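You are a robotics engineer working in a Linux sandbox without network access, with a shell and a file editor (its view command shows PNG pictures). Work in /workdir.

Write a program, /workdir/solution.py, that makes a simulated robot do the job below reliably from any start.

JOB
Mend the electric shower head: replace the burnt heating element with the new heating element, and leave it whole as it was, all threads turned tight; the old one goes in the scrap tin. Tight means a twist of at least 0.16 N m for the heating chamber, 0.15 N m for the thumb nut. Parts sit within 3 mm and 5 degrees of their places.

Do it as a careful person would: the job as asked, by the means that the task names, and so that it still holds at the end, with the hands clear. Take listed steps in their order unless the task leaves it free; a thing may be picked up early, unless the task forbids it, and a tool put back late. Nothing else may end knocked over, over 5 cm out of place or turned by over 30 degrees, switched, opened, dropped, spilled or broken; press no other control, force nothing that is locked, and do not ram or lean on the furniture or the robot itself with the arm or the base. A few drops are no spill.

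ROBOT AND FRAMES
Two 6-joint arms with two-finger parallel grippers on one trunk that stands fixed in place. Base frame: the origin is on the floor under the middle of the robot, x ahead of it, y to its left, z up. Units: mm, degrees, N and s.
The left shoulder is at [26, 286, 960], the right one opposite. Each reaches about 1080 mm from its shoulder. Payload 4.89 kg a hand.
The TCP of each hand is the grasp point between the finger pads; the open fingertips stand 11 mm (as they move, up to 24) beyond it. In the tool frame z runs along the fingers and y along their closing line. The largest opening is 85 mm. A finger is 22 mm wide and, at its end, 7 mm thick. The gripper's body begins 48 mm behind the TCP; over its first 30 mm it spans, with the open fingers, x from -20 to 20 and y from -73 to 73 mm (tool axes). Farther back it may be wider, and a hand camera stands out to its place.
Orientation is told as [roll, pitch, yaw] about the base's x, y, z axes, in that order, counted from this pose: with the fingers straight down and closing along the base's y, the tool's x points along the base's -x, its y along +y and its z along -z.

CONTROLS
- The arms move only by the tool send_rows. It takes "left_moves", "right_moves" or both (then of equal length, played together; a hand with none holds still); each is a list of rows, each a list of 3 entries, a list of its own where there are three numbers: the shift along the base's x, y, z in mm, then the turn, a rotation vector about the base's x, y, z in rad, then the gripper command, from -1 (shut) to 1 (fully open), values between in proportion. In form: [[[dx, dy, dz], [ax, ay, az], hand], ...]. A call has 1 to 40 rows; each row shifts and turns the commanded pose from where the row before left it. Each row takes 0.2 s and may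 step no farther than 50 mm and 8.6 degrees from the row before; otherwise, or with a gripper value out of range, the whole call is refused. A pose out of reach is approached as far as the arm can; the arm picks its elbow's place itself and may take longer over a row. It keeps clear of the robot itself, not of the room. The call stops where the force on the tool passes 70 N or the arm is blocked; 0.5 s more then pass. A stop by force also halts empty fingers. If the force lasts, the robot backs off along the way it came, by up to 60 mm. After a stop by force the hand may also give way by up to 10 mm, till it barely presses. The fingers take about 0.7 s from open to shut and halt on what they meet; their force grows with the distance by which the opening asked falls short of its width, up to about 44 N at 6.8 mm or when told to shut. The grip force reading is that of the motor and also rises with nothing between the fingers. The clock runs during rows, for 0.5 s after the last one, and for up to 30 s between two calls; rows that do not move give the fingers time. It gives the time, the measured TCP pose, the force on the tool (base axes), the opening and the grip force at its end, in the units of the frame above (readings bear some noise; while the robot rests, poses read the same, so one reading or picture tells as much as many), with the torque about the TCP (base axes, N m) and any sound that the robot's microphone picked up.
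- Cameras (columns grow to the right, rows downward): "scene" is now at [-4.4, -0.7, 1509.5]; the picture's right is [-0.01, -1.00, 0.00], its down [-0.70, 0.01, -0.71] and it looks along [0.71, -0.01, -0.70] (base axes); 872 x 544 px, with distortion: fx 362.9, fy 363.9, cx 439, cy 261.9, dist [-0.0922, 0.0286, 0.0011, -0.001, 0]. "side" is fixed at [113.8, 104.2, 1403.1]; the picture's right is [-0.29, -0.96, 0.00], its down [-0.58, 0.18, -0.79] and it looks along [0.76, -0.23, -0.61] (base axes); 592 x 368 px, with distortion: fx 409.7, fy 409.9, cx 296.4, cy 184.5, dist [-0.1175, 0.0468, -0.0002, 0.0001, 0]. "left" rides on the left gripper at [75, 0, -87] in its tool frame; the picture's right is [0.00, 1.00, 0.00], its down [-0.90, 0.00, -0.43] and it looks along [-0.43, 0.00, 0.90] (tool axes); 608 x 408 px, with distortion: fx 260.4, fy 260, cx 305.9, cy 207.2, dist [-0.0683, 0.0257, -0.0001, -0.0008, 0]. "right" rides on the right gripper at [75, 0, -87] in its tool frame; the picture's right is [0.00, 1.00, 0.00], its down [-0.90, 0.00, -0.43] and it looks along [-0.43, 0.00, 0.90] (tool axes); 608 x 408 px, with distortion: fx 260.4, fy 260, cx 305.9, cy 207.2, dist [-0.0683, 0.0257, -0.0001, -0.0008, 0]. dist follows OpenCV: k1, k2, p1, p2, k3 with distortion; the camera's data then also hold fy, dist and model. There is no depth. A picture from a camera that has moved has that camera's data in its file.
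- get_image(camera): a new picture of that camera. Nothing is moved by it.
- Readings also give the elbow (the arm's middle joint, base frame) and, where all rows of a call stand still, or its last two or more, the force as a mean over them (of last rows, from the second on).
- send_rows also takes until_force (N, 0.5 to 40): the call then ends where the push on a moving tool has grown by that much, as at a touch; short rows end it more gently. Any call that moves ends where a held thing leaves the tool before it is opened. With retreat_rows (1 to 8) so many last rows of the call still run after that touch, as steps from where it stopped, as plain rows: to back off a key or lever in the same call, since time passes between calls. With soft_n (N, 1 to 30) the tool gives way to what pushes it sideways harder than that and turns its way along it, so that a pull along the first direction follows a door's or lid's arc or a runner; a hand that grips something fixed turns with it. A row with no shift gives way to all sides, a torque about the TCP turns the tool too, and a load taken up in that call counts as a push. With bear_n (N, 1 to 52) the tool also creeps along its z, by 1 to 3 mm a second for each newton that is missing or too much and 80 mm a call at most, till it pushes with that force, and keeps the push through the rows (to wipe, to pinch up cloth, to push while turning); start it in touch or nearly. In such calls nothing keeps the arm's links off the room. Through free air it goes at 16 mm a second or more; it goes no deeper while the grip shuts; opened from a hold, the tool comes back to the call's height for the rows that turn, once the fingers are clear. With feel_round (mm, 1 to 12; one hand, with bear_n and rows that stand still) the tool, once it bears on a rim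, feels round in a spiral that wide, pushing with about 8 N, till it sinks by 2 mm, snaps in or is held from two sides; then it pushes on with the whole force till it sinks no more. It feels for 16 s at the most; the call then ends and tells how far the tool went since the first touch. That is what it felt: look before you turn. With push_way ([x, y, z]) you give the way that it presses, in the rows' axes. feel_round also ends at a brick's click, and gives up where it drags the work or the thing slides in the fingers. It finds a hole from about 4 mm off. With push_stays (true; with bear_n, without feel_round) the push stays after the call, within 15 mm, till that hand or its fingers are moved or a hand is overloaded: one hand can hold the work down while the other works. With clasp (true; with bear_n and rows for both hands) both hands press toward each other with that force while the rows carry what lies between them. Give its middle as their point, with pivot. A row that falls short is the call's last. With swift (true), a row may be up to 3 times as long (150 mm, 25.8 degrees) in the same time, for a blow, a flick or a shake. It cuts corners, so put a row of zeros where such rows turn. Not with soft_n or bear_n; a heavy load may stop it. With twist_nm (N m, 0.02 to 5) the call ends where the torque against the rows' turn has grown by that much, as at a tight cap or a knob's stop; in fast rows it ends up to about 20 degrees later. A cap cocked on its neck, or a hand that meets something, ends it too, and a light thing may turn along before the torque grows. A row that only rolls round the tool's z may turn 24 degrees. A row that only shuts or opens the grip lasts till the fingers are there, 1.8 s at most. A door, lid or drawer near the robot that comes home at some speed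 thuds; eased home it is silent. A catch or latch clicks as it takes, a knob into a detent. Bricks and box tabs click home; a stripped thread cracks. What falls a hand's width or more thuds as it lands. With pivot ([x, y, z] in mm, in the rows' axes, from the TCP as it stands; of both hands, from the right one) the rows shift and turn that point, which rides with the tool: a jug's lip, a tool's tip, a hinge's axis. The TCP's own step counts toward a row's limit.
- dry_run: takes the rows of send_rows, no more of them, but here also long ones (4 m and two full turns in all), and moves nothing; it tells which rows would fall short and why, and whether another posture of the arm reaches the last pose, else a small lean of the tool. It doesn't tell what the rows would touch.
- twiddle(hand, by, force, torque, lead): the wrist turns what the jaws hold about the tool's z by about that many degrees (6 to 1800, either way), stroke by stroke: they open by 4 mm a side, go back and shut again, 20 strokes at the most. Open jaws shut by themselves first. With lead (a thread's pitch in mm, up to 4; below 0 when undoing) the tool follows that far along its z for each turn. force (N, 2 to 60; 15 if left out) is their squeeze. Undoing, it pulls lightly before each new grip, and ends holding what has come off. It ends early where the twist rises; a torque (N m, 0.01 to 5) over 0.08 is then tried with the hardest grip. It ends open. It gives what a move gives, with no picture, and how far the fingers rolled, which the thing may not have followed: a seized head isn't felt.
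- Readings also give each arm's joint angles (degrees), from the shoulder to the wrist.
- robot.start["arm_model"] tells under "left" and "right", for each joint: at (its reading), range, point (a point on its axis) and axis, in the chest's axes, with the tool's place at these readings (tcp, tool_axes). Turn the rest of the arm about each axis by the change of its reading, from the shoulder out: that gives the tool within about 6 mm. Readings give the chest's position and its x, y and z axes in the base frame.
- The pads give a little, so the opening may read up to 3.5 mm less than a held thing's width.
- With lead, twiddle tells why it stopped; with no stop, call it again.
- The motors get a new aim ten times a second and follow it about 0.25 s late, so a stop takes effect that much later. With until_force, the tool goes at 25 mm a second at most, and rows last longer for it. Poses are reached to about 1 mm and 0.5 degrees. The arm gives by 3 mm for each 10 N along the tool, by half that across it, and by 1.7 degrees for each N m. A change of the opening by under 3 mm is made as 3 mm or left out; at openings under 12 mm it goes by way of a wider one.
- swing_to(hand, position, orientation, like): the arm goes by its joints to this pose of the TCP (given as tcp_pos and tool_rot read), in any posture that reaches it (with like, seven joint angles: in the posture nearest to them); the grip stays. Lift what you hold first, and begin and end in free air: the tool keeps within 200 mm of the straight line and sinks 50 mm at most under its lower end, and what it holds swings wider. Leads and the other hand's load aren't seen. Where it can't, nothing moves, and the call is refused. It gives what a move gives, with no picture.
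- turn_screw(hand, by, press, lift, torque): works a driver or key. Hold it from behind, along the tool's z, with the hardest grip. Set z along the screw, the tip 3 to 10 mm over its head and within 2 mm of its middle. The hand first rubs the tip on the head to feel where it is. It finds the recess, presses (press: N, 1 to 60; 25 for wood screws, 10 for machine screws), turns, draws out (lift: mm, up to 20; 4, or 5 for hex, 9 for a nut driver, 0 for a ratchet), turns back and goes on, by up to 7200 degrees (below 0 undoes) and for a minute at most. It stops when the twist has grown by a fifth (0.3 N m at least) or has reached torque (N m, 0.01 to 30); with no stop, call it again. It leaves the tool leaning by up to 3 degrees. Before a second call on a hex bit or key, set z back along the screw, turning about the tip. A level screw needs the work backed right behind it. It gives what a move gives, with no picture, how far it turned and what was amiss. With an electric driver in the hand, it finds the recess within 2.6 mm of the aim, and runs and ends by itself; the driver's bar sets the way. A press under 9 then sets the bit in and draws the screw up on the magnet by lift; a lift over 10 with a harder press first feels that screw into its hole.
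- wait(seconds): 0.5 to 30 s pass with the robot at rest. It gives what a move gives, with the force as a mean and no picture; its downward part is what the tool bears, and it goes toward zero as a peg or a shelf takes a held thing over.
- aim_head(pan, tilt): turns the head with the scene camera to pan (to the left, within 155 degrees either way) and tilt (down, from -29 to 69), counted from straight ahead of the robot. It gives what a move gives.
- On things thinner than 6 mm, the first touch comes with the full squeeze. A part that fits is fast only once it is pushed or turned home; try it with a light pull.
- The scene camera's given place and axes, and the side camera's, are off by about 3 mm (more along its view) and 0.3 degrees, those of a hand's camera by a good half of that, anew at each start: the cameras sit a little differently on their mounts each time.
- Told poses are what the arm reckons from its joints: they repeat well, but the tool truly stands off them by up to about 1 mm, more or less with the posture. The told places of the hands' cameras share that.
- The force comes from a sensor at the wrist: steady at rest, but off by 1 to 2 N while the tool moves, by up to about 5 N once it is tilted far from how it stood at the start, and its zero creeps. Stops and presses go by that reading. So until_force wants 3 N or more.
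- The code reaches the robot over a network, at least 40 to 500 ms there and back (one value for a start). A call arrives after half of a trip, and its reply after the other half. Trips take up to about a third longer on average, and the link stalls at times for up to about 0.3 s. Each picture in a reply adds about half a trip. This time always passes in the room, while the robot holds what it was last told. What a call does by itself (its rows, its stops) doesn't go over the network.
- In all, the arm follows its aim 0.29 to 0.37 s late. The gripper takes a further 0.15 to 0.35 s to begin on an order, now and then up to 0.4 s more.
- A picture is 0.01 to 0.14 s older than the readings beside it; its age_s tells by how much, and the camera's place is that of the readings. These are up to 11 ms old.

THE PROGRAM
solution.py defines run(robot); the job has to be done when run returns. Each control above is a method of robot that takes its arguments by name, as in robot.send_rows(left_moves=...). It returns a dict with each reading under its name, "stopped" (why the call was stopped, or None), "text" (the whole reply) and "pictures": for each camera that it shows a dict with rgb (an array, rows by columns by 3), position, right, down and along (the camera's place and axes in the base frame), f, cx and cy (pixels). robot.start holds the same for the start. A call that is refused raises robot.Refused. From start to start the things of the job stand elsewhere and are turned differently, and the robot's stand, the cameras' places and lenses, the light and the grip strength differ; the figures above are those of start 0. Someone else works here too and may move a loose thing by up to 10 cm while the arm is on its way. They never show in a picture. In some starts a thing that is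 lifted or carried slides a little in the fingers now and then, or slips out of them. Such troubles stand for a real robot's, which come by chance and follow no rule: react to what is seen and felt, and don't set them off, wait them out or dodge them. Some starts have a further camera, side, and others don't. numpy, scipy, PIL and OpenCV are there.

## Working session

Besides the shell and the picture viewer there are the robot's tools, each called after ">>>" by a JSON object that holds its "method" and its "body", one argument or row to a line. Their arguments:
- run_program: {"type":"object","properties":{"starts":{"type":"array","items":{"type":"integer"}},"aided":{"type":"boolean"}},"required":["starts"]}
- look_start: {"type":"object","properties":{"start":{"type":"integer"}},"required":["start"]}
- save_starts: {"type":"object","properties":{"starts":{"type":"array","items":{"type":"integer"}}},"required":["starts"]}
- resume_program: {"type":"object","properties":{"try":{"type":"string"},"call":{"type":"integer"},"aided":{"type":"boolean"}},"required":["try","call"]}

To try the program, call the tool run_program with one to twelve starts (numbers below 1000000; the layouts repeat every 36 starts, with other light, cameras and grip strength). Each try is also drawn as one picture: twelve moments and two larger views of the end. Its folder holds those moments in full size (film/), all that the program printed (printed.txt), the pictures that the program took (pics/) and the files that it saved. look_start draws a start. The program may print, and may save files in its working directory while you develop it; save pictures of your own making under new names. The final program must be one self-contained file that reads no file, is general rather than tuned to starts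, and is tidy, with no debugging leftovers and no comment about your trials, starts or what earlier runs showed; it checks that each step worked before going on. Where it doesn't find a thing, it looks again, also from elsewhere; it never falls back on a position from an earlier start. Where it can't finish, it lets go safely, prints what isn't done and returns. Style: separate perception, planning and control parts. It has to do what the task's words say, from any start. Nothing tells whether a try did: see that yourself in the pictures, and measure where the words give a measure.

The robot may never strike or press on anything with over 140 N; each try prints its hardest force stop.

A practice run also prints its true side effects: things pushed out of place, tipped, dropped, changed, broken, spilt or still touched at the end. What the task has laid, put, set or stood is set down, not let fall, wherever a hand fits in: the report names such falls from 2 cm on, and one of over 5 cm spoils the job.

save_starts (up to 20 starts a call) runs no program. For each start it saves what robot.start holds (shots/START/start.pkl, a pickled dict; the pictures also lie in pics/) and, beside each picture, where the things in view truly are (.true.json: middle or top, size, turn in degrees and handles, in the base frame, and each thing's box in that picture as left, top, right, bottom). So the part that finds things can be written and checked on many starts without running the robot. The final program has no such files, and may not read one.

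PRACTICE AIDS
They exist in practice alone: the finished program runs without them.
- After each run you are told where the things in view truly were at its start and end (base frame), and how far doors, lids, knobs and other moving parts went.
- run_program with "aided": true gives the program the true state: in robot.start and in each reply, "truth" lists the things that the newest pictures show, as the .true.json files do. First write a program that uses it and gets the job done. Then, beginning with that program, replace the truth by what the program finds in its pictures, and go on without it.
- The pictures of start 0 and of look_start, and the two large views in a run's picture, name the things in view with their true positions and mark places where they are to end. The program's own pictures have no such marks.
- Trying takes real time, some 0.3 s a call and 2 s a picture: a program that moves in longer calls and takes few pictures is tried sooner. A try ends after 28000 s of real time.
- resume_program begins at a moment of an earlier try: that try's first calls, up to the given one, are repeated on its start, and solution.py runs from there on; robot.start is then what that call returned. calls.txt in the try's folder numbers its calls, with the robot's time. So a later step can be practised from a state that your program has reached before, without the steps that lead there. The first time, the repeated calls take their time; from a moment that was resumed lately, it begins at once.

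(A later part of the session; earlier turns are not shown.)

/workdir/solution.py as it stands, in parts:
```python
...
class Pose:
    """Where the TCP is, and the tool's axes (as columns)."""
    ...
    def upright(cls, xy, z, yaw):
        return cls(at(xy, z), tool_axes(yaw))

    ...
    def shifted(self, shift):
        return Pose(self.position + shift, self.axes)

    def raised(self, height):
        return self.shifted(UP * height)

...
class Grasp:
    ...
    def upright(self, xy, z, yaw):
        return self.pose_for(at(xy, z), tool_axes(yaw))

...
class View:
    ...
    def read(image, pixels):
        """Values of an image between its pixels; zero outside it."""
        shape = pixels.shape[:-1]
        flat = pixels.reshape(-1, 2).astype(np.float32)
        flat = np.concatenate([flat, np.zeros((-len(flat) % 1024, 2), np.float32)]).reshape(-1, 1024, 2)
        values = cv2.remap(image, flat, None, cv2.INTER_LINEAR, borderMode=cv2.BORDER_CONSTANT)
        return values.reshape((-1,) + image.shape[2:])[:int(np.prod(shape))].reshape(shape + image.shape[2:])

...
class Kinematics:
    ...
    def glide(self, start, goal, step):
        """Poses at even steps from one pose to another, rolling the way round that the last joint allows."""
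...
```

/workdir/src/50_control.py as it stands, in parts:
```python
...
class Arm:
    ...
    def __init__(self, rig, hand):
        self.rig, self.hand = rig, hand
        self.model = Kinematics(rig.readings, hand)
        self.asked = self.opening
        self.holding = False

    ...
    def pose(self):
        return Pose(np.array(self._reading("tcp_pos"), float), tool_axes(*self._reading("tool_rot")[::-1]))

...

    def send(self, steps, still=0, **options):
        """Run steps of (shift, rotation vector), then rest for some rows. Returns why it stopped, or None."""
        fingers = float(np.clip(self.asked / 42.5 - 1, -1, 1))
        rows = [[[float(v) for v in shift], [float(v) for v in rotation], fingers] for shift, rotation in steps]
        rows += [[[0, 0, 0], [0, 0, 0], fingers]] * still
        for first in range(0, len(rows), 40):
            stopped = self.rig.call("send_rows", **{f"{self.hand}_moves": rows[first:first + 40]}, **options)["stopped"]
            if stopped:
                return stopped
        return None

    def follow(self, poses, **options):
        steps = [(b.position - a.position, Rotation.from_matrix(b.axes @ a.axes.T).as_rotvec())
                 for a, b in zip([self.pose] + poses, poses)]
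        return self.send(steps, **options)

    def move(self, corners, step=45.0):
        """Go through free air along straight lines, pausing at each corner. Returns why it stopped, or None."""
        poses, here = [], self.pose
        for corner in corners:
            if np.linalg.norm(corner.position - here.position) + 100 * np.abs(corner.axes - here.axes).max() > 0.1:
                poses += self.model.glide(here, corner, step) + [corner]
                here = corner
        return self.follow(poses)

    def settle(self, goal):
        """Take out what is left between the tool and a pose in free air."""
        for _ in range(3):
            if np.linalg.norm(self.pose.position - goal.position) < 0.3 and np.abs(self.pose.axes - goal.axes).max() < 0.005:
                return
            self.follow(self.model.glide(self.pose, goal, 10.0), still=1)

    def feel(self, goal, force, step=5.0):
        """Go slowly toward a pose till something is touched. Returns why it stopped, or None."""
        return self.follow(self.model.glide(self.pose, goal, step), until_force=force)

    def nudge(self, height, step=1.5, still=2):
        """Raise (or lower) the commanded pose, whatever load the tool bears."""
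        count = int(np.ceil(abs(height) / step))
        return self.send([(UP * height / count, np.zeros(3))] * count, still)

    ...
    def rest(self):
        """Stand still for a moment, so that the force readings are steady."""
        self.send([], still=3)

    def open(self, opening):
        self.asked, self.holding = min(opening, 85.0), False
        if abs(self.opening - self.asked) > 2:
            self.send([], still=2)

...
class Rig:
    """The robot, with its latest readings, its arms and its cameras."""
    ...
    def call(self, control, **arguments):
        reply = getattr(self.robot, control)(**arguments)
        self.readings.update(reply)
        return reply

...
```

```bash
cd /workdir; head -42 runs/012_start0/printed.txt
```

```text
[0, 0, 3] cmd [0. 0. 3.] err [ 0.  -0.1  0.1] [-0.2, -0.1, 70.0] [15.4, 55.3, 0.0, 53.3, 108.8, 90.1, -54.6]
[0, 0, 3] cmd [0. 0. 6.] err [ 0.1 -0.1  0.1] [-0.2, -0.1, 70.0] [15.4, 55.1, 0.0, 53.2, 108.5, 90.1, -54.6]
[0, 0, 3] cmd [0. 0. 9.] err [ 0.   0.  -0.1] [-0.2, -0.1, 70.0] [15.4, 54.9, 0.0, 53.0, 108.2, 90.1, -54.6]
[0.3, 0, 0] cmd [0.3 0.  9. ] err [-0.3  0.  -0.3] [-0.2, -0.1, 70.0] [15.4, 55.0, 0.0, 53.0, 108.2, 90.1, -54.6]
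[0.3, 0, 0] cmd [0.6 0.  9. ] err [-0.6  0.  -0.2] [-0.2, -0.1, 70.0] [15.4, 55.0, 0.0, 53.0, 108.2, 90.1, -54.6]
[0.3, 0, 0] cmd [0.9 0.  9. ] err [-0.9  0.  -0.2] [-0.2, -0.1, 70.0] [15.4, 55.0, 0.0, 53.0, 108.2, 90.1, -54.6]
[0.3, 0, 0] cmd [1.2 0.  9. ] err [-0.2 -0.3 -0.2] [-0.2, -0.1, 70.0] [15.4, 55.1, 0.0, 52.8, 108.1, 90.0, -54.6]
[-0.3, 0, 0] cmd [0.9 0.  9. ] err [ 0.1 -0.3 -0.1] [-0.2, -0.1, 70.0] [15.4, 55.1, 0.0, 52.8, 108.1, 90.1, -54.6]
[-0.3, 0, 0] cmd [0.6 0.  9. ] err [-0.4  0.  -0.2] [-0.2, -0.1, 70.0] [15.4, 55.0, 0.0, 53.0, 108.2, 90.1, -54.6]
[-0.3, 0, 0] cmd [0.3 0.  9. ] err [-0.1  0.  -0.3] [-0.2, -0.1, 70.0] [15.4, 55.0, 0.0, 53.0, 108.2, 90.1, -54.6]
[-0.3, 0, 0] cmd [-0.  0.  9.] err [ 0.2  0.  -0.2] [-0.2, -0.1, 70.0] [15.4, 55.0, 0.0, 53.0, 108.2, 90.1, -54.6]
[-0.3, 0, 0] cmd [-0.3  0.   9. ] err [-0.  -0.1 -0.4] [-0.2, -0.1, 70.0] [15.4, 54.9, 0.0, 53.2, 108.3, 90.1, -54.6]
[-0.3, 0, 0] cmd [-0.6  0.   9. ] err [-0.4 -0.2 -0.2] [-0.2, -0.1, 70.0] [15.4, 54.8, 0.0, 53.3, 108.3, 90.0, -54.6]
[-0.3, 0, 0] cmd [-0.9  0.   9. ] err [-0.1 -0.2 -0.2] [-0.2, -0.1, 70.0] [15.4, 54.8, 0.0, 53.3, 108.3, 90.1, -54.6]
[-0.3, 0, 0] cmd [-1.2  0.   9. ] err [ 0.2 -0.2 -0.2] [-0.2, -0.1, 70.0] [15.4, 54.8, 0.0, 53.3, 108.3, 90.0, -54.6]
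[0.3, 0, 0] cmd [-0.9  0.   9. ] err [-0.1 -0.2 -0.2] [-0.2, -0.1, 70.0] [15.4, 54.8, 0.0, 53.3, 108.3, 90.1, -54.6]
[0.3, 0, 0] cmd [-0.6  0.   9. ] err [-0.4 -0.2 -0.2] [-0.2, -0.1, 70.0] [15.4, 54.8, 0.0, 53.3, 108.3, 90.0, -54.6]
[0.3, 0, 0] cmd [-0.3  0.   9. ] err [-0.7 -0.2 -0.2] [-0.2, -0.1, 70.0] [15.4, 54.8, 0.0, 53.3, 108.3, 90.1, -54.6]
[0.3, 0, 0] cmd [-0.  0.  9.] err [-1.  -0.2 -0.2] [-0.2, -0.1, 70.0] [15.4, 54.8, 0.0, 53.3, 108.3, 90.1, -54.6]
[0, 0.3, 0] cmd [-0.   0.3  9. ] err [-1.  -0.5 -0.2] [-0.2, -0.1, 70.0] [15.4, 54.8, 0.0, 53.3, 108.3, 90.0, -54.6]
[0, 0.3, 0] cmd [-0.   0.6  9. ] err [0.2 0.2 0.7] [-0.2, -0.1, 70.0] [15.5, 55.0, 0.0, 52.8, 108.0, 90.1, -54.5]
[0, 0.3, 0] cmd [-0.   0.9  9. ] err [ 0.2 -0.2  0.8] [-0.2, -0.1, 70.0] [15.5, 55.0, 0.0, 52.8, 108.0, 90.0, -54.5]
[0, 0.3, 0] cmd [-0.   1.2  9. ] err [ 0.2 -0.5  0.8] [-0.2, -0.1, 70.0] [15.5, 55.0, 0.0, 52.8, 108.0, 90.1, -54.5]
[0, -0.3, 0] cmd [-0.   0.9  9. ] err [ 0.2 -0.2  0.8] [-0.2, -0.1, 70.0] [15.5, 55.0, 0.0, 52.8, 108.0, 90.1, -54.5]
[0, -0.3, 0] cmd [-0.   0.6  9. ] err [0.2 0.1 0.8] [-0.2, -0.1, 70.0] [15.5, 55.0, 0.0, 52.8, 108.0, 90.1, -54.5]
[0, -0.3, 0] cmd [-0.   0.3  9. ] err [0.2 0.4 0.8] [-0.2, -0.1, 70.0] [15.5, 55.0, 0.0, 52.8, 108.0, 90.1, -54.5]
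[0, -0.3, 0] cmd [-0. -0.  9.] err [ 0.2 -0.1  0.5] [-0.2, -0.1, 70.0] [15.4, 54.9, 0.0, 53.0, 108.1, 90.0, -54.6]
[0, -0.3, 0] cmd [-0.  -0.3  9. ] err [0.1 0.4 0.3] [-0.2, -0.1, 70.0] [15.4, 54.9, 0.0, 53.0, 108.1, 90.1, -54.6]
[0, -0.3, 0] cmd [-0.  -0.6  9. ] err [0.1 0.7 0.4] [-0.2, -0.1, 70.0] [15.4, 54.9, 0.0, 53.0, 108.1, 90.1, -54.6]
[0, -0.3, 0] cmd [-0.  -0.9  9. ] err [ 0.  -0.3  0.6] [-0.2, -0.1, 70.0] [15.3, 54.9, 0.0, 53.2, 108.2, 90.0, -54.6]
[0, -0.3, 0] cmd [-0.  -1.2  9. ] err [0.  0.1 0.6] [-0.2, -0.1, 70.0] [15.3, 54.9, 0.0, 53.1, 108.2, 90.1, -54.6]
[0, 0.3, 0] cmd [-0.  -0.9  9. ] err [ 0.  -0.2  0.6] [-0.2, -0.1, 70.0] [15.3, 54.9, 0.0, 53.1, 108.2, 90.1, -54.6]
[0, 0.3, 0] cmd [-0.  -0.6  9. ] err [ 0.  -0.5  0.6] [-0.2, -0.1, 70.0] [15.3, 54.9, 0.0, 53.1, 108.2, 90.0, -54.6]
[0, 0.3, 0] cmd [-0.  -0.3  9. ] err [0.1 0.5 0.4] [-0.2, -0.1, 70.0] [15.4, 54.9, 0.0, 53.0, 108.1, 90.1, -54.6]
[0, 0.3, 0] cmd [-0. -0.  9.] err [0.  0.2 0.3] [-0.2, -0.1, 70.0] [15.4, 54.9, 0.0, 53.0, 108.1, 90.0, -54.6]
[0, 0, 10] cmd [-0. -0. 19.] err [0.1 0.2 0.5] [-0.2, -0.1, 70.0] [15.4, 54.4, 0.0, 52.4, 107.1, 90.0, -54.6]
[0, 0, 10] cmd [-0. -0. 29.] err [0. 0. 0.] [-0.2, -0.1, 70.0] [15.4, 54.0, 0.0, 51.9, 106.0, 90.1, -54.6]
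[0, 0, 10] cmd [-0. -0. 39.] err [0.1 0.  0. ] [-0.2, -0.1, 70.0] [15.4, 53.5, 0.0, 51.2, 104.9, 90.1, -54.6]
[0, 0, 10] cmd [-0. -0. 49.] err [ 0.  -0.1  0.1] [-0.2, -0.1, 70.0] [15.4, 53.1, 0.0, 50.5, 103.8, 90.1, -54.6]
[0, 0, -8] cmd [-0. -0. 41.] err [ 0.1 -0.1 -0.4] [-0.2, -0.1, 70.0] [15.4, 53.4, 0.0, 51.1, 104.8, 90.1, -54.6]
[0, 0, -8] cmd [-0. -0. 33.] err [-0.1 -0.2 -0.5] [-0.2, -0.1, 70.0] [15.4, 53.8, 0.0, 51.7, 105.7, 90.1, -54.6]
[0, 0, -8] cmd [-0. -0. 25.] err [ 0.1 -0.2 -0.9] [-0.2, -0.1, 70.0] [15.4, 54.2, 0.0, 52.2, 106.6, 90.1, -54.6]
```

```bash
cd /workdir; python3 - <<'EOF'
s=open('src/50_control.py').read()
old=s[s.index("    def send(self"):s.index("    def nudge")]
new='''    def send(self, steps, still=0, **options):
        """Run steps of (shift, rotation vector), then rest for some rows. Returns why it stopped, or None."""
        fingers = float(np.clip(self.asked / 42.5 - 1, -1, 1))
        steps = list(steps) + [(np.zeros(3), np.zeros(3))] * still
        for first in range(0, len(steps), 40):
            batch = steps[first:first + 40]
            rows = [[shift.tolist(), rotation.tolist(), fingers] for shift, rotation in batch]
            stopped = self.rig.call("send_rows", **{f"{self.hand}_moves": rows}, **options)["stopped"]
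            self._note(batch, stopped, options)
            if stopped:
                return stopped
        return None

    def _note(self, steps, stopped, options):
        """Keep track of the commanded pose, which the measured one follows only to about a millimetre."""
        start, seen = self.aim, self.pose
        for shift, rotation in steps:
            self.aim = Pose(self.aim.position + shift, Rotation.from_rotvec(rotation).as_matrix() @ self.aim.axes)
        if stopped and "until_force" in options and "row's line" in stopped:
            line = self.aim.position - start.position
            self.aim = start.shifted(line * ((seen.position - start.position) @ line) / (line @ line))
        elif stopped or "feel_round" in options:
            self.aim = seen
        elif "bear_n" in options:
            self.aim = self.aim.raised(seen.position[2] - self.GIVE * options["bear_n"] - self.aim.position[2])

    def follow(self, poses, **options):
        steps = [(b.position - a.position, Rotation.from_matrix(b.axes @ a.axes.T).as_rotvec())
                 for a, b in zip([self.aim] + poses, poses)]
        return self.send(steps, **options)

    def move(self, corners, step=45.0):
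        """Go through free air along straight lines, pausing at each corner. Returns why it stopped, or None."""
        poses, here = [], self.aim
        for corner in corners:
            if np.linalg.norm(corner.position - here.position) + 100 * np.abs(corner.axes - here.axes).max() > 0.3:
                poses += ([here] if poses else []) + self.model.glide(here, corner, step)
                here = corner
        stopped = self.follow(poses)
        if np.linalg.norm(self.pose.position - self.aim.position) > 1.3 and not stopped:
            self.aim = self.pose
            stopped = self.follow(self.model.glide(self.aim, here, step))
        return stopped

    def feel(self, goal, force, step=5.0):
        """Go slowly toward a pose till something is touched. Returns why it stopped, or None."""
        return self.follow(self.model.glide(self.aim, goal, step), until_force=force)

'''
s=s.replace(old,new)
s=s.replace("        self.asked = self.opening\n","        self.aim, self.asked = self.pose, self.opening\n")
open('src/50_control.py','w').write(s)
EOF
grep -o "stopped in row 7 (right hand): the force.*" runs/011_start0/printed.txt | head -1
cat > dev/exp1.py <<'EOF'
def run(robot):
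    rig=Rig(robot); a=rig.arms['right']; a.asked=0
    def show(tag):
        r=rig.readings; print(tag,r['time'],r['right_tcp_pos'],r['right_tool_rot'],r['right_wrist_force'],r['right_gripper_width'],[l for l in r['text'].split('\n') if not l.startswith(('time','left','right','chest','head'))])
    def tr():
        for t in robot.get_image(camera='right')['truth']:
            if 'new' in t['name'] or 'body' in t['name']: print('     TRUE',t['name'],t['centre'],t['yaw'],t['tilt'])
    for dx,dy,yaw in((0,0,70),(2,0,70),(0,-2,70),(0,0,75),(0,0,80),(1,1,62),(0,0,-110),(0,0,-20)):
        print('---',dx,dy,yaw)
        xy=np.array([816.8+dx,-72.6+dy])
        a.move([Pose.upright(xy,832,yaw)],10); a.feel(Pose.upright(xy,811,yaw),4,2); show('touch')
        a.send([],still=5,bear_n=22,feel_round=4); show('round'); tr()
        a.rest(); show('rest')
        a.aim=a.pose
        a.nudge(8,2); show('up'); a.nudge(20,2); show('up');tr()
EOF
cat src/*.py dev/exp1.py > solution.py
```

```text
stopped in row 7 (right hand): the force on the tool changed by as much as was asked; the commanded pose now lies on the row's line, as far along as the tool got
```

>>> {"method": "resume_program", "body": {
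  "try": "runs/011_start0",
  "call": 245,
  "aided": true
}}

```text
start 0: the program ran to its end; ended at 673 s after 70 calls; force stops 0; side effects: shower element is still touched; picture: runs/013_start0/film.png
truly, at the start (base frame, mm): shower body middle [801.0, -66.0, 765.0], turned -20.0 degrees; spray face middle [816.0, -72.0, 814.0], turned -20.0 degrees; seal ring middle [816.0, -72.0, 842.0], turned -20.0 degrees; new heating element middle [588.0, 112.0, 775.0], turned -54.0 degrees; thumb nut middle [816.0, -72.0, 853.0], turned -20.0 degrees; scrap tin top [987.0, -240.0, 744.0], turned -42.0 degrees; spares block middle [588.0, 112.0, 750.0], turned -54.0 degrees; woven napkin middle [570.0, 460.0, 768.0], its own corners [[625.0, 475.0, 765.0], [527.0, 453.0, 740.0], [583.0, 377.0, 740.0], [668.0, 491.0, 740.0]], 23% lying open
truly, at the end (base frame, mm): shower body middle [824.0, -57.0, 790.0], turned -119.0 degrees; sieve disc middle [782.0, 47.0, 747.0], turned -95.0 degrees; spray face middle [828.0, -288.0, 764.0], turned -20.0 degrees; seal ring middle [817.0, -180.0, 744.0], turned -35.0 degrees; new heating element middle [816.0, -72.0, 805.0], turned -120.0 degrees; heating chamber middle [660.0, -145.0, 792.0], turned -164.0 degrees; thumb nut middle [745.0, -156.0, 747.0], turned 143.0 degrees; burnt heating element middle [983.0, -241.0, 757.0], turned 99.0 degrees; scrap tin top [987.0, -240.0, 744.0], turned -42.0 degrees; leaflet middle [973.0, 134.0, 873.0], turned -51.0 degrees; scrap tin middle [987.0, -240.0, 756.0], turned -42.0 degrees; spares block middle [588.0, 112.0, 750.0], turned -54.0 degrees; woven napkin middle [570.0, 460.0, 768.0], its own corners [[625.0, 475.0, 765.0], [527.0, 453.0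, 740.0], [583.0, 377.0, 740.0], [668.0, 491.0, 740.0]], 23% lying open
0.3, 0.1, 62.2] [-0.3, -0.3, -1.0] 24.4 ["stopped in row 11 (right hand): the force on the tool changed by as much as was asked; the commanded pose now lies on the row's line, as far along as the tool got"]
round 600.7 [817.2, -71.6, 815.1] [0.0, 0.1, 61.4] [-0.5, -1.9, 5.7] 24.4 ['the right tool went since the first touch: [-0.8, -0.4, 0.0]']
     TRUE shower body [804.0, -62.0, 765.0] -37.0 0
     TRUE new heating element [817.0, -72.0, 780.0] -39.0 0
rest 602.3 [817.2, -71.5, 815.1] [0.0, 0.1, 61.4] [-0.4, -1.8, 5.5] 24.4 []
up 604.3 [817.9, -70.4, 820.6] [0.0, 0.1, 61.9] [0.0, 0.7, -2.8] 24.4 []
up 607.5 [817.9, -70.5, 840.8] [0.0, 0.1, 61.9] [-0.1, 0.0, -2.7] 24.4 []
     TRUE shower body [805.0, -61.0, 790.0] -37.0 0
     TRUE new heating element [818.0, -71.0, 805.0] -38.0 0
--- 0 0 -110
touch 616.7 [816.6, -72.3, 815.2] [0.0, -0.1, -110.2] [0.8, -0.6, -1.5] 24.4 ["stopped in row 11 (right hand): the force on the tool changed by as much as was asked; the commanded pose now lies on the row's line, as far along as the tool got"]
round 634.1 [817.2, -71.1, 815.2] [0.1, -0.1, -111.2] [-1.5, -1.9, 6.5] 24.4 ['the right tool went since the first touch: [0.4, 1.1, 0.0]']
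     TRUE shower body [832.0, -80.0, 765.0] 151.0 0
     TRUE new heating element [817.0, -71.0, 780.0] 149.0 0
rest 635.7 [817.3, -71.0, 815.2] [0.1, -0.1, -111.2] [-1.4, -1.9, 7.0] 24.4 []
up 637.7 [817.5, -70.5, 820.4] [0.1, 0.0, -110.2] [0.7, -0.5, -2.9] 24.4 []
up 640.9 [817.7, -70.6, 840.7] [0.1, 0.0, -110.2] [-0.4, 0.0, -2.6] 24.4 []
     TRUE shower body [832.0, -79.0, 790.0] 151.0 0
     TRUE new heating element [818.0, -71.0, 805.0] 150.0 0
--- 0 0 -20
touch 648.1 [817.2, -72.8, 815.1] [0.2, -0.1, -20.1] [0.0, -0.2, -1.4] 24.4 ["stopped in row 11 (right hand): the force on the tool changed by as much as was asked; the commanded pose now lies on the row's line, as far along as the tool got"]
round 665.5 [816.5, -72.3, 815.2] [0.1, -0.2, -20.8] [-1.1, -2.6, 6.0] 24.4 ['the right tool went since the first touch: [-0.5, 0.5, 0.0]']
     TRUE shower body [825.0, -58.0, 765.0] -120.0 0
     TRUE new heating element [817.0, -72.0, 780.0] -121.0 0
rest 667.1 [816.6, -72.2, 815.2] [0.1, -0.2, -20.8] [-1.0, -2.3, 6.0] 24.4 []
up 669.1 [815.7, -71.1, 820.5] [0.1, -0.2, -20.0] [-0.3, -0.4, -2.6] 24.4 []
up 672.4 [815.7, -71.4, 840.3] [0.1, -0.2, -20.0] [-0.6, -0.4, -2.7] 24.4 []
     TRUE shower body [824.0, -57.0, 790.0] -119.0 0
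     TRUE new heating element [816.0, -72.0, 805.0] -120.0 0
```

```bash
cd /workdir; cat runs/013_start0/printed.txt | cut -c1-420
```

```text
--- 0 0 70
touch 446.6 [817.0, -72.5, 824.5] [0.3, 0.0, 70.0] [-0.2, 0.1, 1.4] 24.4 ["stopped in row 7 (right hand): the force on the tool changed by as much as was asked; the commanded pose now lies on the row's line, as far along as the tool got"]
round 452.8 [819.4, -74.0, 814.9] [0.0, 0.2, 70.1] [0.1, -1.1, 1.3] 24.4 ['the right tool went since the first touch: [1.9, -1.5, -9.2]', 'heard: snap', 'stopped in row 5 (right hand): it sank and bears again, or is held from two sides; the commanded pose is now the measured one']
     TRUE shower body [805.0, -66.0, 765.0] -29.0 0
     TRUE new heating element [819.0, -74.0, 780.0] -29.0 0
rest 454.5 [819.4, -74.0, 814.9] [0.0, 0.2, 70.1] [-0.8, -1.0, 0.1] 24.4 []
up 456.5 [820.0, -74.1, 821.8] [0.0, 0.2, 70.1] [-0.6, -0.5, -3.0] 24.4 []
up 459.7 [819.9, -74.1, 842.1] [0.0, 0.2, 70.1] [-0.1, -0.8, -3.1] 24.4 []
     TRUE shower body [806.0, -66.0, 792.0] -29.0 0
     TRUE new heating element [820.0, -74.0, 806.0] -29.0 0
--- 2 0 70
touch 464.1 [818.8, -72.1, 815.2] [0.0, 0.2, 70.1] [-0.8, 0.1, -0.7] 24.4 ["stopped in row 11 (right hand): the force on the tool changed by as much as was asked; the commanded pose now lies on the row's line, as far along as the tool got"]
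round 481.5 [818.4, -71.6, 815.2] [-0.1, 0.2, 69.2] [-0.2, -3.0, 6.5] 24.4 ['the right tool went since the first touch: [-0.5, 0.5, 0.0]']
     TRUE shower body [804.0, -64.0, 765.0] -30.0 0
     TRUE new heating element [818.0, -72.0, 780.0] -30.0 0
rest 483.2 [818.3, -71.5, 815.3] [-0.1, 0.2, 69.3] [0.2, -2.4, 6.3] 24.4 []
up 485.2 [818.7, -71.5, 820.7] [-0.1, 0.2, 69.8] [-0.1, -0.5, -2.5] 24.4 []
up 488.4 [818.3, -71.4, 840.5] [-0.1, 0.2, 69.8] [-0.1, -0.8, -3.0] 24.4 []
     TRUE shower body [804.0, -64.0, 790.0] -30.0 0
     TRUE new heating element [818.0, -72.0, 805.0] -30.0 0
--- 0 -2 70
touch 494.0 [816.9, -74.1, 815.5] [0.3, 0.1, 70.2] [0.5, -1.1, -1.4] 24.4 ["stopped in row 11 (right hand): the force on the tool changed by as much as was asked; the commanded pose now lies on the row's line, as far along as the tool got"]
round 511.4 [816.4, -73.6, 815.3] [0.0, 0.0, 69.3] [1.3, -2.5, 5.6] 24.4 ['the right tool went since the first touch: [-0.7, 0.3, 0.0]']
     TRUE shower body [802.0, -65.0, 765.0] -32.0 0
     TRUE new heating element [816.0, -74.0, 780.0] -30.0 0
rest 513.0 [816.2, -73.6, 815.0] [0.0, 0.0, 69.3] [1.0, -2.4, 5.7] 24.4 []
up 515.0 [816.1, -72.4, 820.4] [0.0, 0.0, 69.8] [0.5, -0.1, -3.0] 24.4 []
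up 518.2 [816.4, -72.6, 840.8] [0.0, 0.0, 69.8] [-0.3, -0.3, -2.6] 24.4 []
     TRUE shower body [802.0, -64.0, 790.0] -31.0 0
     TRUE new heating element [816.0, -73.0, 805.0] -30.0 0
--- 0 0 75
touch 523.7 [817.3, -72.5, 815.4] [0.0, 0.1, 75.0] [-0.8, -0.9, -2.2] 24.4 ["stopped in row 11 (right hand): the force on the tool changed by as much as was asked; the commanded pose now lies on the row's line, as far along as the tool got"]
round 541.1 [817.9, -71.6, 815.2] [0.1, 0.2, 74.7] [-2.0, -2.2, 5.9] 24.4 ['the right tool went since the first touch: [0.3, 1.1, 0.0]']
     TRUE shower body [803.0, -65.0, 765.0] -25.0 0
     TRUE new heating element [818.0, -72.0, 780.0] -25.0 0
rest 542.8 [818.0, -71.5, 815.2] [0.1, 0.2, 74.8] [-1.9, -2.1, 5.8] 24.4 []
up 544.8 [818.6, -70.9, 820.7] [0.0, 0.2, 75.3] [-0.2, -0.5, -2.5] 24.4 []
up 548.0 [818.4, -71.1, 840.1] [0.0, 0.2, 75.3] [-0.3, 0.0, -3.0] 24.4 []
     TRUE shower body [803.0, -65.0, 790.0] -24.0 0
     TRUE new heating element [818.0, -71.0, 804.0] -25.0 0
--- 0 0 80
touch 553.4 [816.3, -72.4, 815.4] [0.0, -0.2, 80.3] [0.5, 0.0, -1.3] 24.4 ["stopped in row 11 (right hand): the force on the tool changed by as much as was asked; the commanded pose now lies on the row's line, as far along as the tool got"]
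round 570.9 [815.9, -72.4, 815.2] [0.0, -0.1, 79.4] [-0.7, -1.9, 6.3] 24.4 ['the right tool went since the first touch: [-0.6, -0.2, 0.0]']
     TRUE shower body [800.0, -67.0, 765.0] -20.0 0
     TRUE new heating element [816.0, -73.0, 780.0] -21.0 0
rest 572.5 [815.9, -72.4, 815.2] [0.0, -0.1, 79.4] [-0.6, -1.9, 6.1] 24.4 []
up 574.5 [815.4, -71.7, 820.6] [0.0, -0.1, 79.9] [0.1, -0.1, -2.4] 24.4 []
up 577.7 [815.7, -71.8, 840.7] [0.0, -0.1, 79.9] [-0.3, 0.1, -3.0] 24.4 []
     TRUE shower body [800.0, -66.0, 790.0] -20.0 0
     TRUE new heating element [816.0, -72.0, 805.0] -20.0 0
--- 1 1 62
touch 583.3 [817.7, -71.3, 815.4] [0.3, 0.1, 62.2] [-0.3, -0.3, -1.0] 24.4 ["stopped in row 11 (right hand): the force on the tool changed by as much as was asked; the commanded pose now lies on the row's line, as far along as the tool got"]
round 600.7 [817.2, -71.6, 815.1] [0.0, 0.1, 61.4] [-0.5, -1.9, 5.7] 24.4 ['the right tool went since the first touch: [-0.8, -0.4, 0.0]']
     TRUE shower body [804.0, -62.0, 765.0] -37.0 0
     TRUE new heating element [817.0, -72.0, 780.0] -39.0 0
rest 602.3 [817.2, -71.5, 815.1] [0.0, 0.1, 61.4] [-0.4, -1.8, 5.5] 24.4 []
up 604.3 [817.9, -70.4, 820.6] [0.0, 0.1, 61.9] [0.0, 0.7, -2.8] 24.4 []
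up 607.5 [817.9, -70.5, 840.8] [0.0, 0.1, 61.9] [-0.1, 0.0, -2.7] 24.4 []
     TRUE shower body [805.0, -61.0, 790.0] -37.0 0
     TRUE new heating element [818.0, -71.0, 805.0] -38.0 0
--- 0 0 -110
touch 616.7 [816.6, -72.3, 815.2] [0.0, -0.1, -110.2] [0.8, -0.6, -1.5] 24.4 ["stopped in row 11 (right hand): the force on the tool changed by as much as was asked; the commanded pose now lies on the row's line, as far along as the tool got"]
round 634.1 [817.2, -71.1, 815.2] [0.1, -0.1, -111.2] [-1.5, -1.9, 6.5] 24.4 ['the right tool went since the first touch: [0.4, 1.1, 0.0]']
     TRUE shower body [832.0, -80.0, 765.0] 151.0 0
     TRUE new heating element [817.0, -71.0, 780.0] 149.0 0
rest 635.7 [817.3, -71.0, 815.2] [0.1, -0.1, -111.2] [-1.4, -1.9, 7.0] 24.4 []
up 637.7 [817.5, -70.5, 820.4] [0.1, 0.0, -110.2] [0.7, -0.5, -2.9] 24.4 []
up 640.9 [817.7, -70.6, 840.7] [0.1, 0.0, -110.2] [-0.4, 0.0, -2.6] 24.4 []
     TRUE shower body [832.0, -79.0, 790.0] 151.0 0
     TRUE new heating element [818.0, -71.0, 805.0] 150.0 0
--- 0 0 -20
touch 648.1 [817.2, -72.8, 815.1] [0.2, -0.1, -20.1] [0.0, -0.2, -1.4] 24.4 ["stopped in row 11 (right hand): the force on the tool changed by as much as was asked; the commanded pose now lies on the row's line, as far along as the tool got"]
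round 665.5 [816.5, -72.3, 815.2] [0.1, -0.2, -20.8] [-1.1, -2.6, 6.0] 24.4 ['the right tool went since the first touch: [-0.5, 0.5, 0.0]']
     TRUE shower body [825.0, -58.0, 765.0] -120.0 0
     TRUE new heating element [817.0, -72.0, 780.0] -121.0 0
rest 667.1 [816.6, -72.2, 815.2] [0.1, -0.2, -20.8] [-1.0, -2.3, 6.0] 24.4 []
up 669.1 [815.7, -71.1, 820.5] [0.1, -0.2, -20.0] [-0.3, -0.4, -2.6] 24.4 []
up 672.4 [815.7, -71.4, 840.3] [0.1, -0.2, -20.0] [-0.6, -0.4, -2.7] 24.4 []
     TRUE shower body [824.0, -57.0, 790.0] -119.0 0
     TRUE new heating element [816.0, -72.0, 805.0] -120.0 0
```

```bash
cd /workdir; ls; ls runs; wc -l src/*.py dev/*.py; cat mk.sh; cat src/10_base.py src/20_things.py
```

```text
__pycache__
cam.py
dev
ds.py
lib0.py
lib1.py
mk.sh
mont.py
pics
runs
shots
solution.py
src
start0
t_col.py
t_hold.py
t_kin.py
t_or.py
t_plan.py
t_sv.py
v
003_start1
004_start1
005_start1
006_start1
007_start1
008_start1
009_start1
010_start1
011_start0
012_start0
013_start0
  114 src/10_base.py
  136 src/20_things.py
  234 src/30_see.py
  101 src/40_kin.py
  134 src/45_plan.py
  149 src/50_control.py
  343 src/60_job.py
   26 dev/aided.py
   15 dev/exp1.py
   48 dev/log.py
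 1300 total
#!/bin/bash
# mk.sh [dev files...]
cd /workdir; cat src/*.py > solution.py; for f in "$@"; do cat dev/$f.py >> solution.py; done; python3 -m py_compile solution.py && wc -l solution.py
"""Mend the electric shower head: swap its burnt heating element for the new one.

The left hand holds the shower head by its inlet pipe. The right hand unscrews the thumb nut, lays
the loose parts out on the table, unscrews the heating chamber, swaps the elements and builds the
head up again. Units are mm, degrees, N and N m, in the robot's base frame.

Parts of this file: geometry, the things of the job, perception, planning, control, the job.
"""
from dataclasses import dataclass, field
from itertools import product

import cv2
import numpy as np
from scipy import ndimage
from scipy.optimize import least_squares
from scipy.spatial.distance import cdist
from scipy.spatial.transform import Rotation

# ======================================================================================
# Geometry
# ======================================================================================

UP = np.array([0.0, 0.0, 1.0])
FINGERS_DOWN = np.diag([-1.0, 1.0, -1.0])
WRIST_RANGE = 166.0     # how far the last joint is turned either way


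def turn(axis, degrees):
    """Rotation matrix about an axis."""
    axis = np.asarray(axis, float)
    return Rotation.from_rotvec(axis / np.linalg.norm(axis) * np.radians(degrees)).as_matrix()


def tool_axes(yaw, pitch=0.0, roll=0.0):
    """The tool's x, y and z axes (as columns) for an orientation as the robot tells it."""
    return Rotation.from_euler("xyz", [roll, pitch, yaw], degrees=True).as_matrix() @ FINGERS_DOWN


def heading(degrees):
    """Level unit vector (x, y)."""
    return np.array([np.cos(np.radians(degrees)), np.sin(np.radians(degrees))])


def bearing(vector):
    return float(np.degrees(np.arctan2(vector[1], vector[0])))


def wrap(degrees, period=360.0):
    return (degrees + period / 2) % period - period / 2


def at(xy, z):
    return np.array([xy[0], xy[1], z], float)


def distance(a, b):
    """Distance as seen from above."""
    return float(np.hypot(a[0] - b[0], a[1] - b[1]))


def ring(radius, z, count=24):
    angles = np.linspace(0, 2 * np.pi, count, endpoint=False)
    return np.stack([radius * np.cos(angles), radius * np.sin(angles), np.full(count, float(z))], 1)


def grid(centre, half_x, half_y, step):
    x, y = np.meshgrid(np.arange(-half_x, half_x + 1e-6, step), np.arange(-half_y, half_y + 1e-6, step), indexing="ij")
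    return np.stack([x + centre[0], y + centre[1]], -1)


def finger_reach(opening):
    """How far the fingertips stand beyond the TCP: they swing forward as they shut."""
    return float(np.sqrt(57.0 ** 2 - (opening / 2 - 5.4) ** 2) - 32.3)


@dataclass(frozen=True, eq=False)
class Pose:
    """Where the TCP is, and the tool's axes (as columns)."""
    position: np.ndarray
    axes: np.ndarray

    @classmethod
    def upright(cls, xy, z, yaw):
        return cls(at(xy, z), tool_axes(yaw))

    @property
    def yaw(self):
        return bearing(self.axes[:, 1]) - 90.0

    def point(self, local):
        return self.position + np.asarray(local, float) @ self.axes.T

    def shifted(self, shift):
        return Pose(self.position + shift, self.axes)

    def raised(self, height):
        return self.shifted(UP * height)

    def advanced(self, length):
        """Shifted along the fingers."""
        return self.shifted(self.axes[:, 2] * length)

    def turned(self, axis, degrees, pivot):
        rotation = turn(axis, degrees)
        return Pose(pivot + rotation @ (self.position - pivot), rotation @ self.axes)


class Failure(Exception):
    """The job cannot be finished."""


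class Setback(Exception):
    """Something was not as expected, and the step has to be tried afresh."""


# ======================================================================================
# The things of the job
# ======================================================================================

TABLE_Z = 740.0
PIPE_HEIGHT, PIPE_RADIUS, PIPE_START, PIPE_END = 28.0, 10.5, 64.0, 106.0
PIPE_GRIP, PIPE_OPENING = 84.0, 40.0
BODY_RADIUS, BODY_HEIGHT = 50.0, 50.0
STUD_RADIUS, STUD_TOP = 4.0, 116.0
SOCKET_TOP = 22.0
BLOCK_SIDE, BLOCK_BASE, BLOCK_STEP, BLOCK_TOP, ELEMENT_IN_BLOCK = 70.0, 8.0, 42.0, 20.0, 9.0
TIN_LENGTH, TIN_WIDTH, TIN_RIM, TIN_FLOOR = 120.0, 90.0, 32.0, 3.5
CLUTTER_HEIGHT = 90.0
LEAFLET_AREA, LEAFLET_HEIGHT, LEAFLET_SLOPE = 200.0 ** 2, 275.0, 2.0     # it leans away from its front edge


@dataclass(frozen=True)
class Part:
    """A round part of the shower head. Heights are counted from its own foot."""
    name: str
    steps: tuple            # its outline, as (radius, from height, to height) of stacked cylinders
    seat: float             # height of its foot over the table when it is fitted
    width: float            # diameter where the fingers take it
    tips: float             # height of the fingertips when they hold it
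    squeeze: float = 0.0    # opening asked of the fingers while they hold it
    pitch: float = 0.0      # of its thread
    thread: float = 0.0     # how far it rises before it leaves its thread
    least_twist: float = 0.0
    twist: float = 0.0      # what it is tightened to

    @property
    def radius(self):
        return max(step[0] for step in self.steps)

    @property
    def height(self):
        return max(step[2] for step in self.steps)

    @property
    def hang(self):
        """How far its foot is beyond the TCP when it is held."""
        return self.tips + finger_reach(self.width)


NUT = Part("thumb nut", ((12.8, 0, 14),), seat=106, width=25.3, tips=2.0,
           pitch=1.25, thread=8.0, least_twist=0.15, twist=0.24)
SEAL = Part("seal ring", ((11.4, 0, 8),), seat=98, width=22.9, tips=2.0, squeeze=18.0)
FACE = Part("spray face", ((50, 0, 18), (47.5, 18, 36), (14.3, 36, 48)), seat=50, width=28.7, tips=38.5)
SIEVE = Part("sieve disc", ((32, 0, 3), (10.8, 3, 14)), seat=70, width=21.5, tips=5.5)
CHAMBER = Part("heating chamber", ((24, 0, 58), (STUD_RADIUS, 58, 104)), seat=12, width=47.5, tips=44.0,
               pitch=3.0, thread=6.0, least_twist=0.16, twist=0.29)
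OLD = Part("burnt heating element", ((7, 0, 9), (12.4, 9, 53)), seat=13, width=24.8, tips=38.0)
NEW = Part("new heating element", OLD.steps, seat=13, width=24.8, tips=38.0)
PARTS = (NUT, SEAL, FACE, SIEVE, CHAMBER, OLD, NEW)


@dataclass(eq=False)
class Spot:
    """Where a thing stands on the table, and how it is turned."""
    xy: np.ndarray
    yaw: float = 0.0

    def point(self, along, across, height):
        return at(self.xy + along * heading(self.yaw) + across * heading(self.yaw + 90), TABLE_Z + height)


@dataclass(eq=False)
class Grasp:
    """How a part sits in the fingers: its foot in the tool's frame, and its tilt about the closing line."""
    part: Part
    foot: np.ndarray
    tilt: float = 0.0

    @classmethod
    def centred(cls, part):
        return cls(part, np.array([0.0, 0.0, part.hang]))

    @property
    def axis(self):
        """The way from its foot to its top, in the tool's frame."""
        return turn((0, 1, 0), self.tilt) @ (0, 0, -1)

    def pose_for(self, foot, axes):
        """The tool's pose that puts the foot there, with the part as a centred grasp with these axes has it."""
        axes = axes @ turn((0, 1, 0), -self.tilt)
        return Pose(foot - axes @ self.foot, axes)

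    def upright(self, xy, z, yaw):
        return self.pose_for(at(xy, z), tool_axes(yaw))

    def balls(self):
        """Balls (x, y, z, radius in the tool's frame) that cover the part."""
        across, balls = turn((0, 1, 0), self.tilt), []
        for radius, low, high in self.part.steps:
            size = min(radius, 8.0)
            for height in np.linspace(low + size, max(high - size, low + size), 1 + int((high - low) / 16)):
                centres = ring(radius - size, -height, 1 + int(radius / 3)) @ across.T + self.foot
                balls += [(*centre, size + 1.0) for centre in centres]
        return np.array(balls)


@dataclass(eq=False)
class Layout:
    """All that is known of the table and the things on it. The head's yaw is the way its pipe points."""
    table: object = None
    head: Spot = None
    block: Spot = None
    tin: Spot = None
    fitted: list = field(default_factory=lambda: [OLD, CHAMBER, SIEVE, FACE, SEAL, NUT])
    laid: dict = field(default_factory=dict)
    spare_in_block: bool = True

    def obstacles(self, but=()):
        """Upright cylinders (x, y, radius, top) that cover all things, but for those named."""
        def stack(xy, foot, part):
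            return [(*xy, radius, TABLE_Z + foot + high) for radius, _, high in part.steps if part not in but]

        def post(spot, along, across, radius, height):
            return (*spot.point(along, across, 0)[:2], radius, TABLE_Z + height)

        posts = [post(self.head, 0, 0, BODY_RADIUS, BODY_HEIGHT), post(self.head, -60, 0, 16, 36)]
        if "pipe" not in but:
            posts += [post(self.head, along, 0, 14, PIPE_HEIGHT + 13) for along in (56, 70, 84, 98)]
        for part in self.fitted:
            posts += stack(self.head.xy, part.seat, part)
        for part, spot in self.laid.items():
            posts += stack(spot.xy, 0, part)
        posts += [post(self.block, 0, 0, BLOCK_SIDE * 0.71, BLOCK_BASE), post(self.block, 0, 0, BLOCK_STEP * 0.71, BLOCK_TOP)]
        if self.spare_in_block:
            posts += stack(self.block.xy, ELEMENT_IN_BLOCK, NEW)
        for side in (-0.5, 0.5):
            for share in np.linspace(-0.5, 0.5, 15):
                posts += [post(self.tin, share * TIN_LENGTH, side * TIN_WIDTH, 3, TIN_RIM),
                          post(self.tin, side * TIN_LENGTH, share * TIN_WIDTH, 3, TIN_RIM)]
        return np.concatenate([posts, self.table.clutter])
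```

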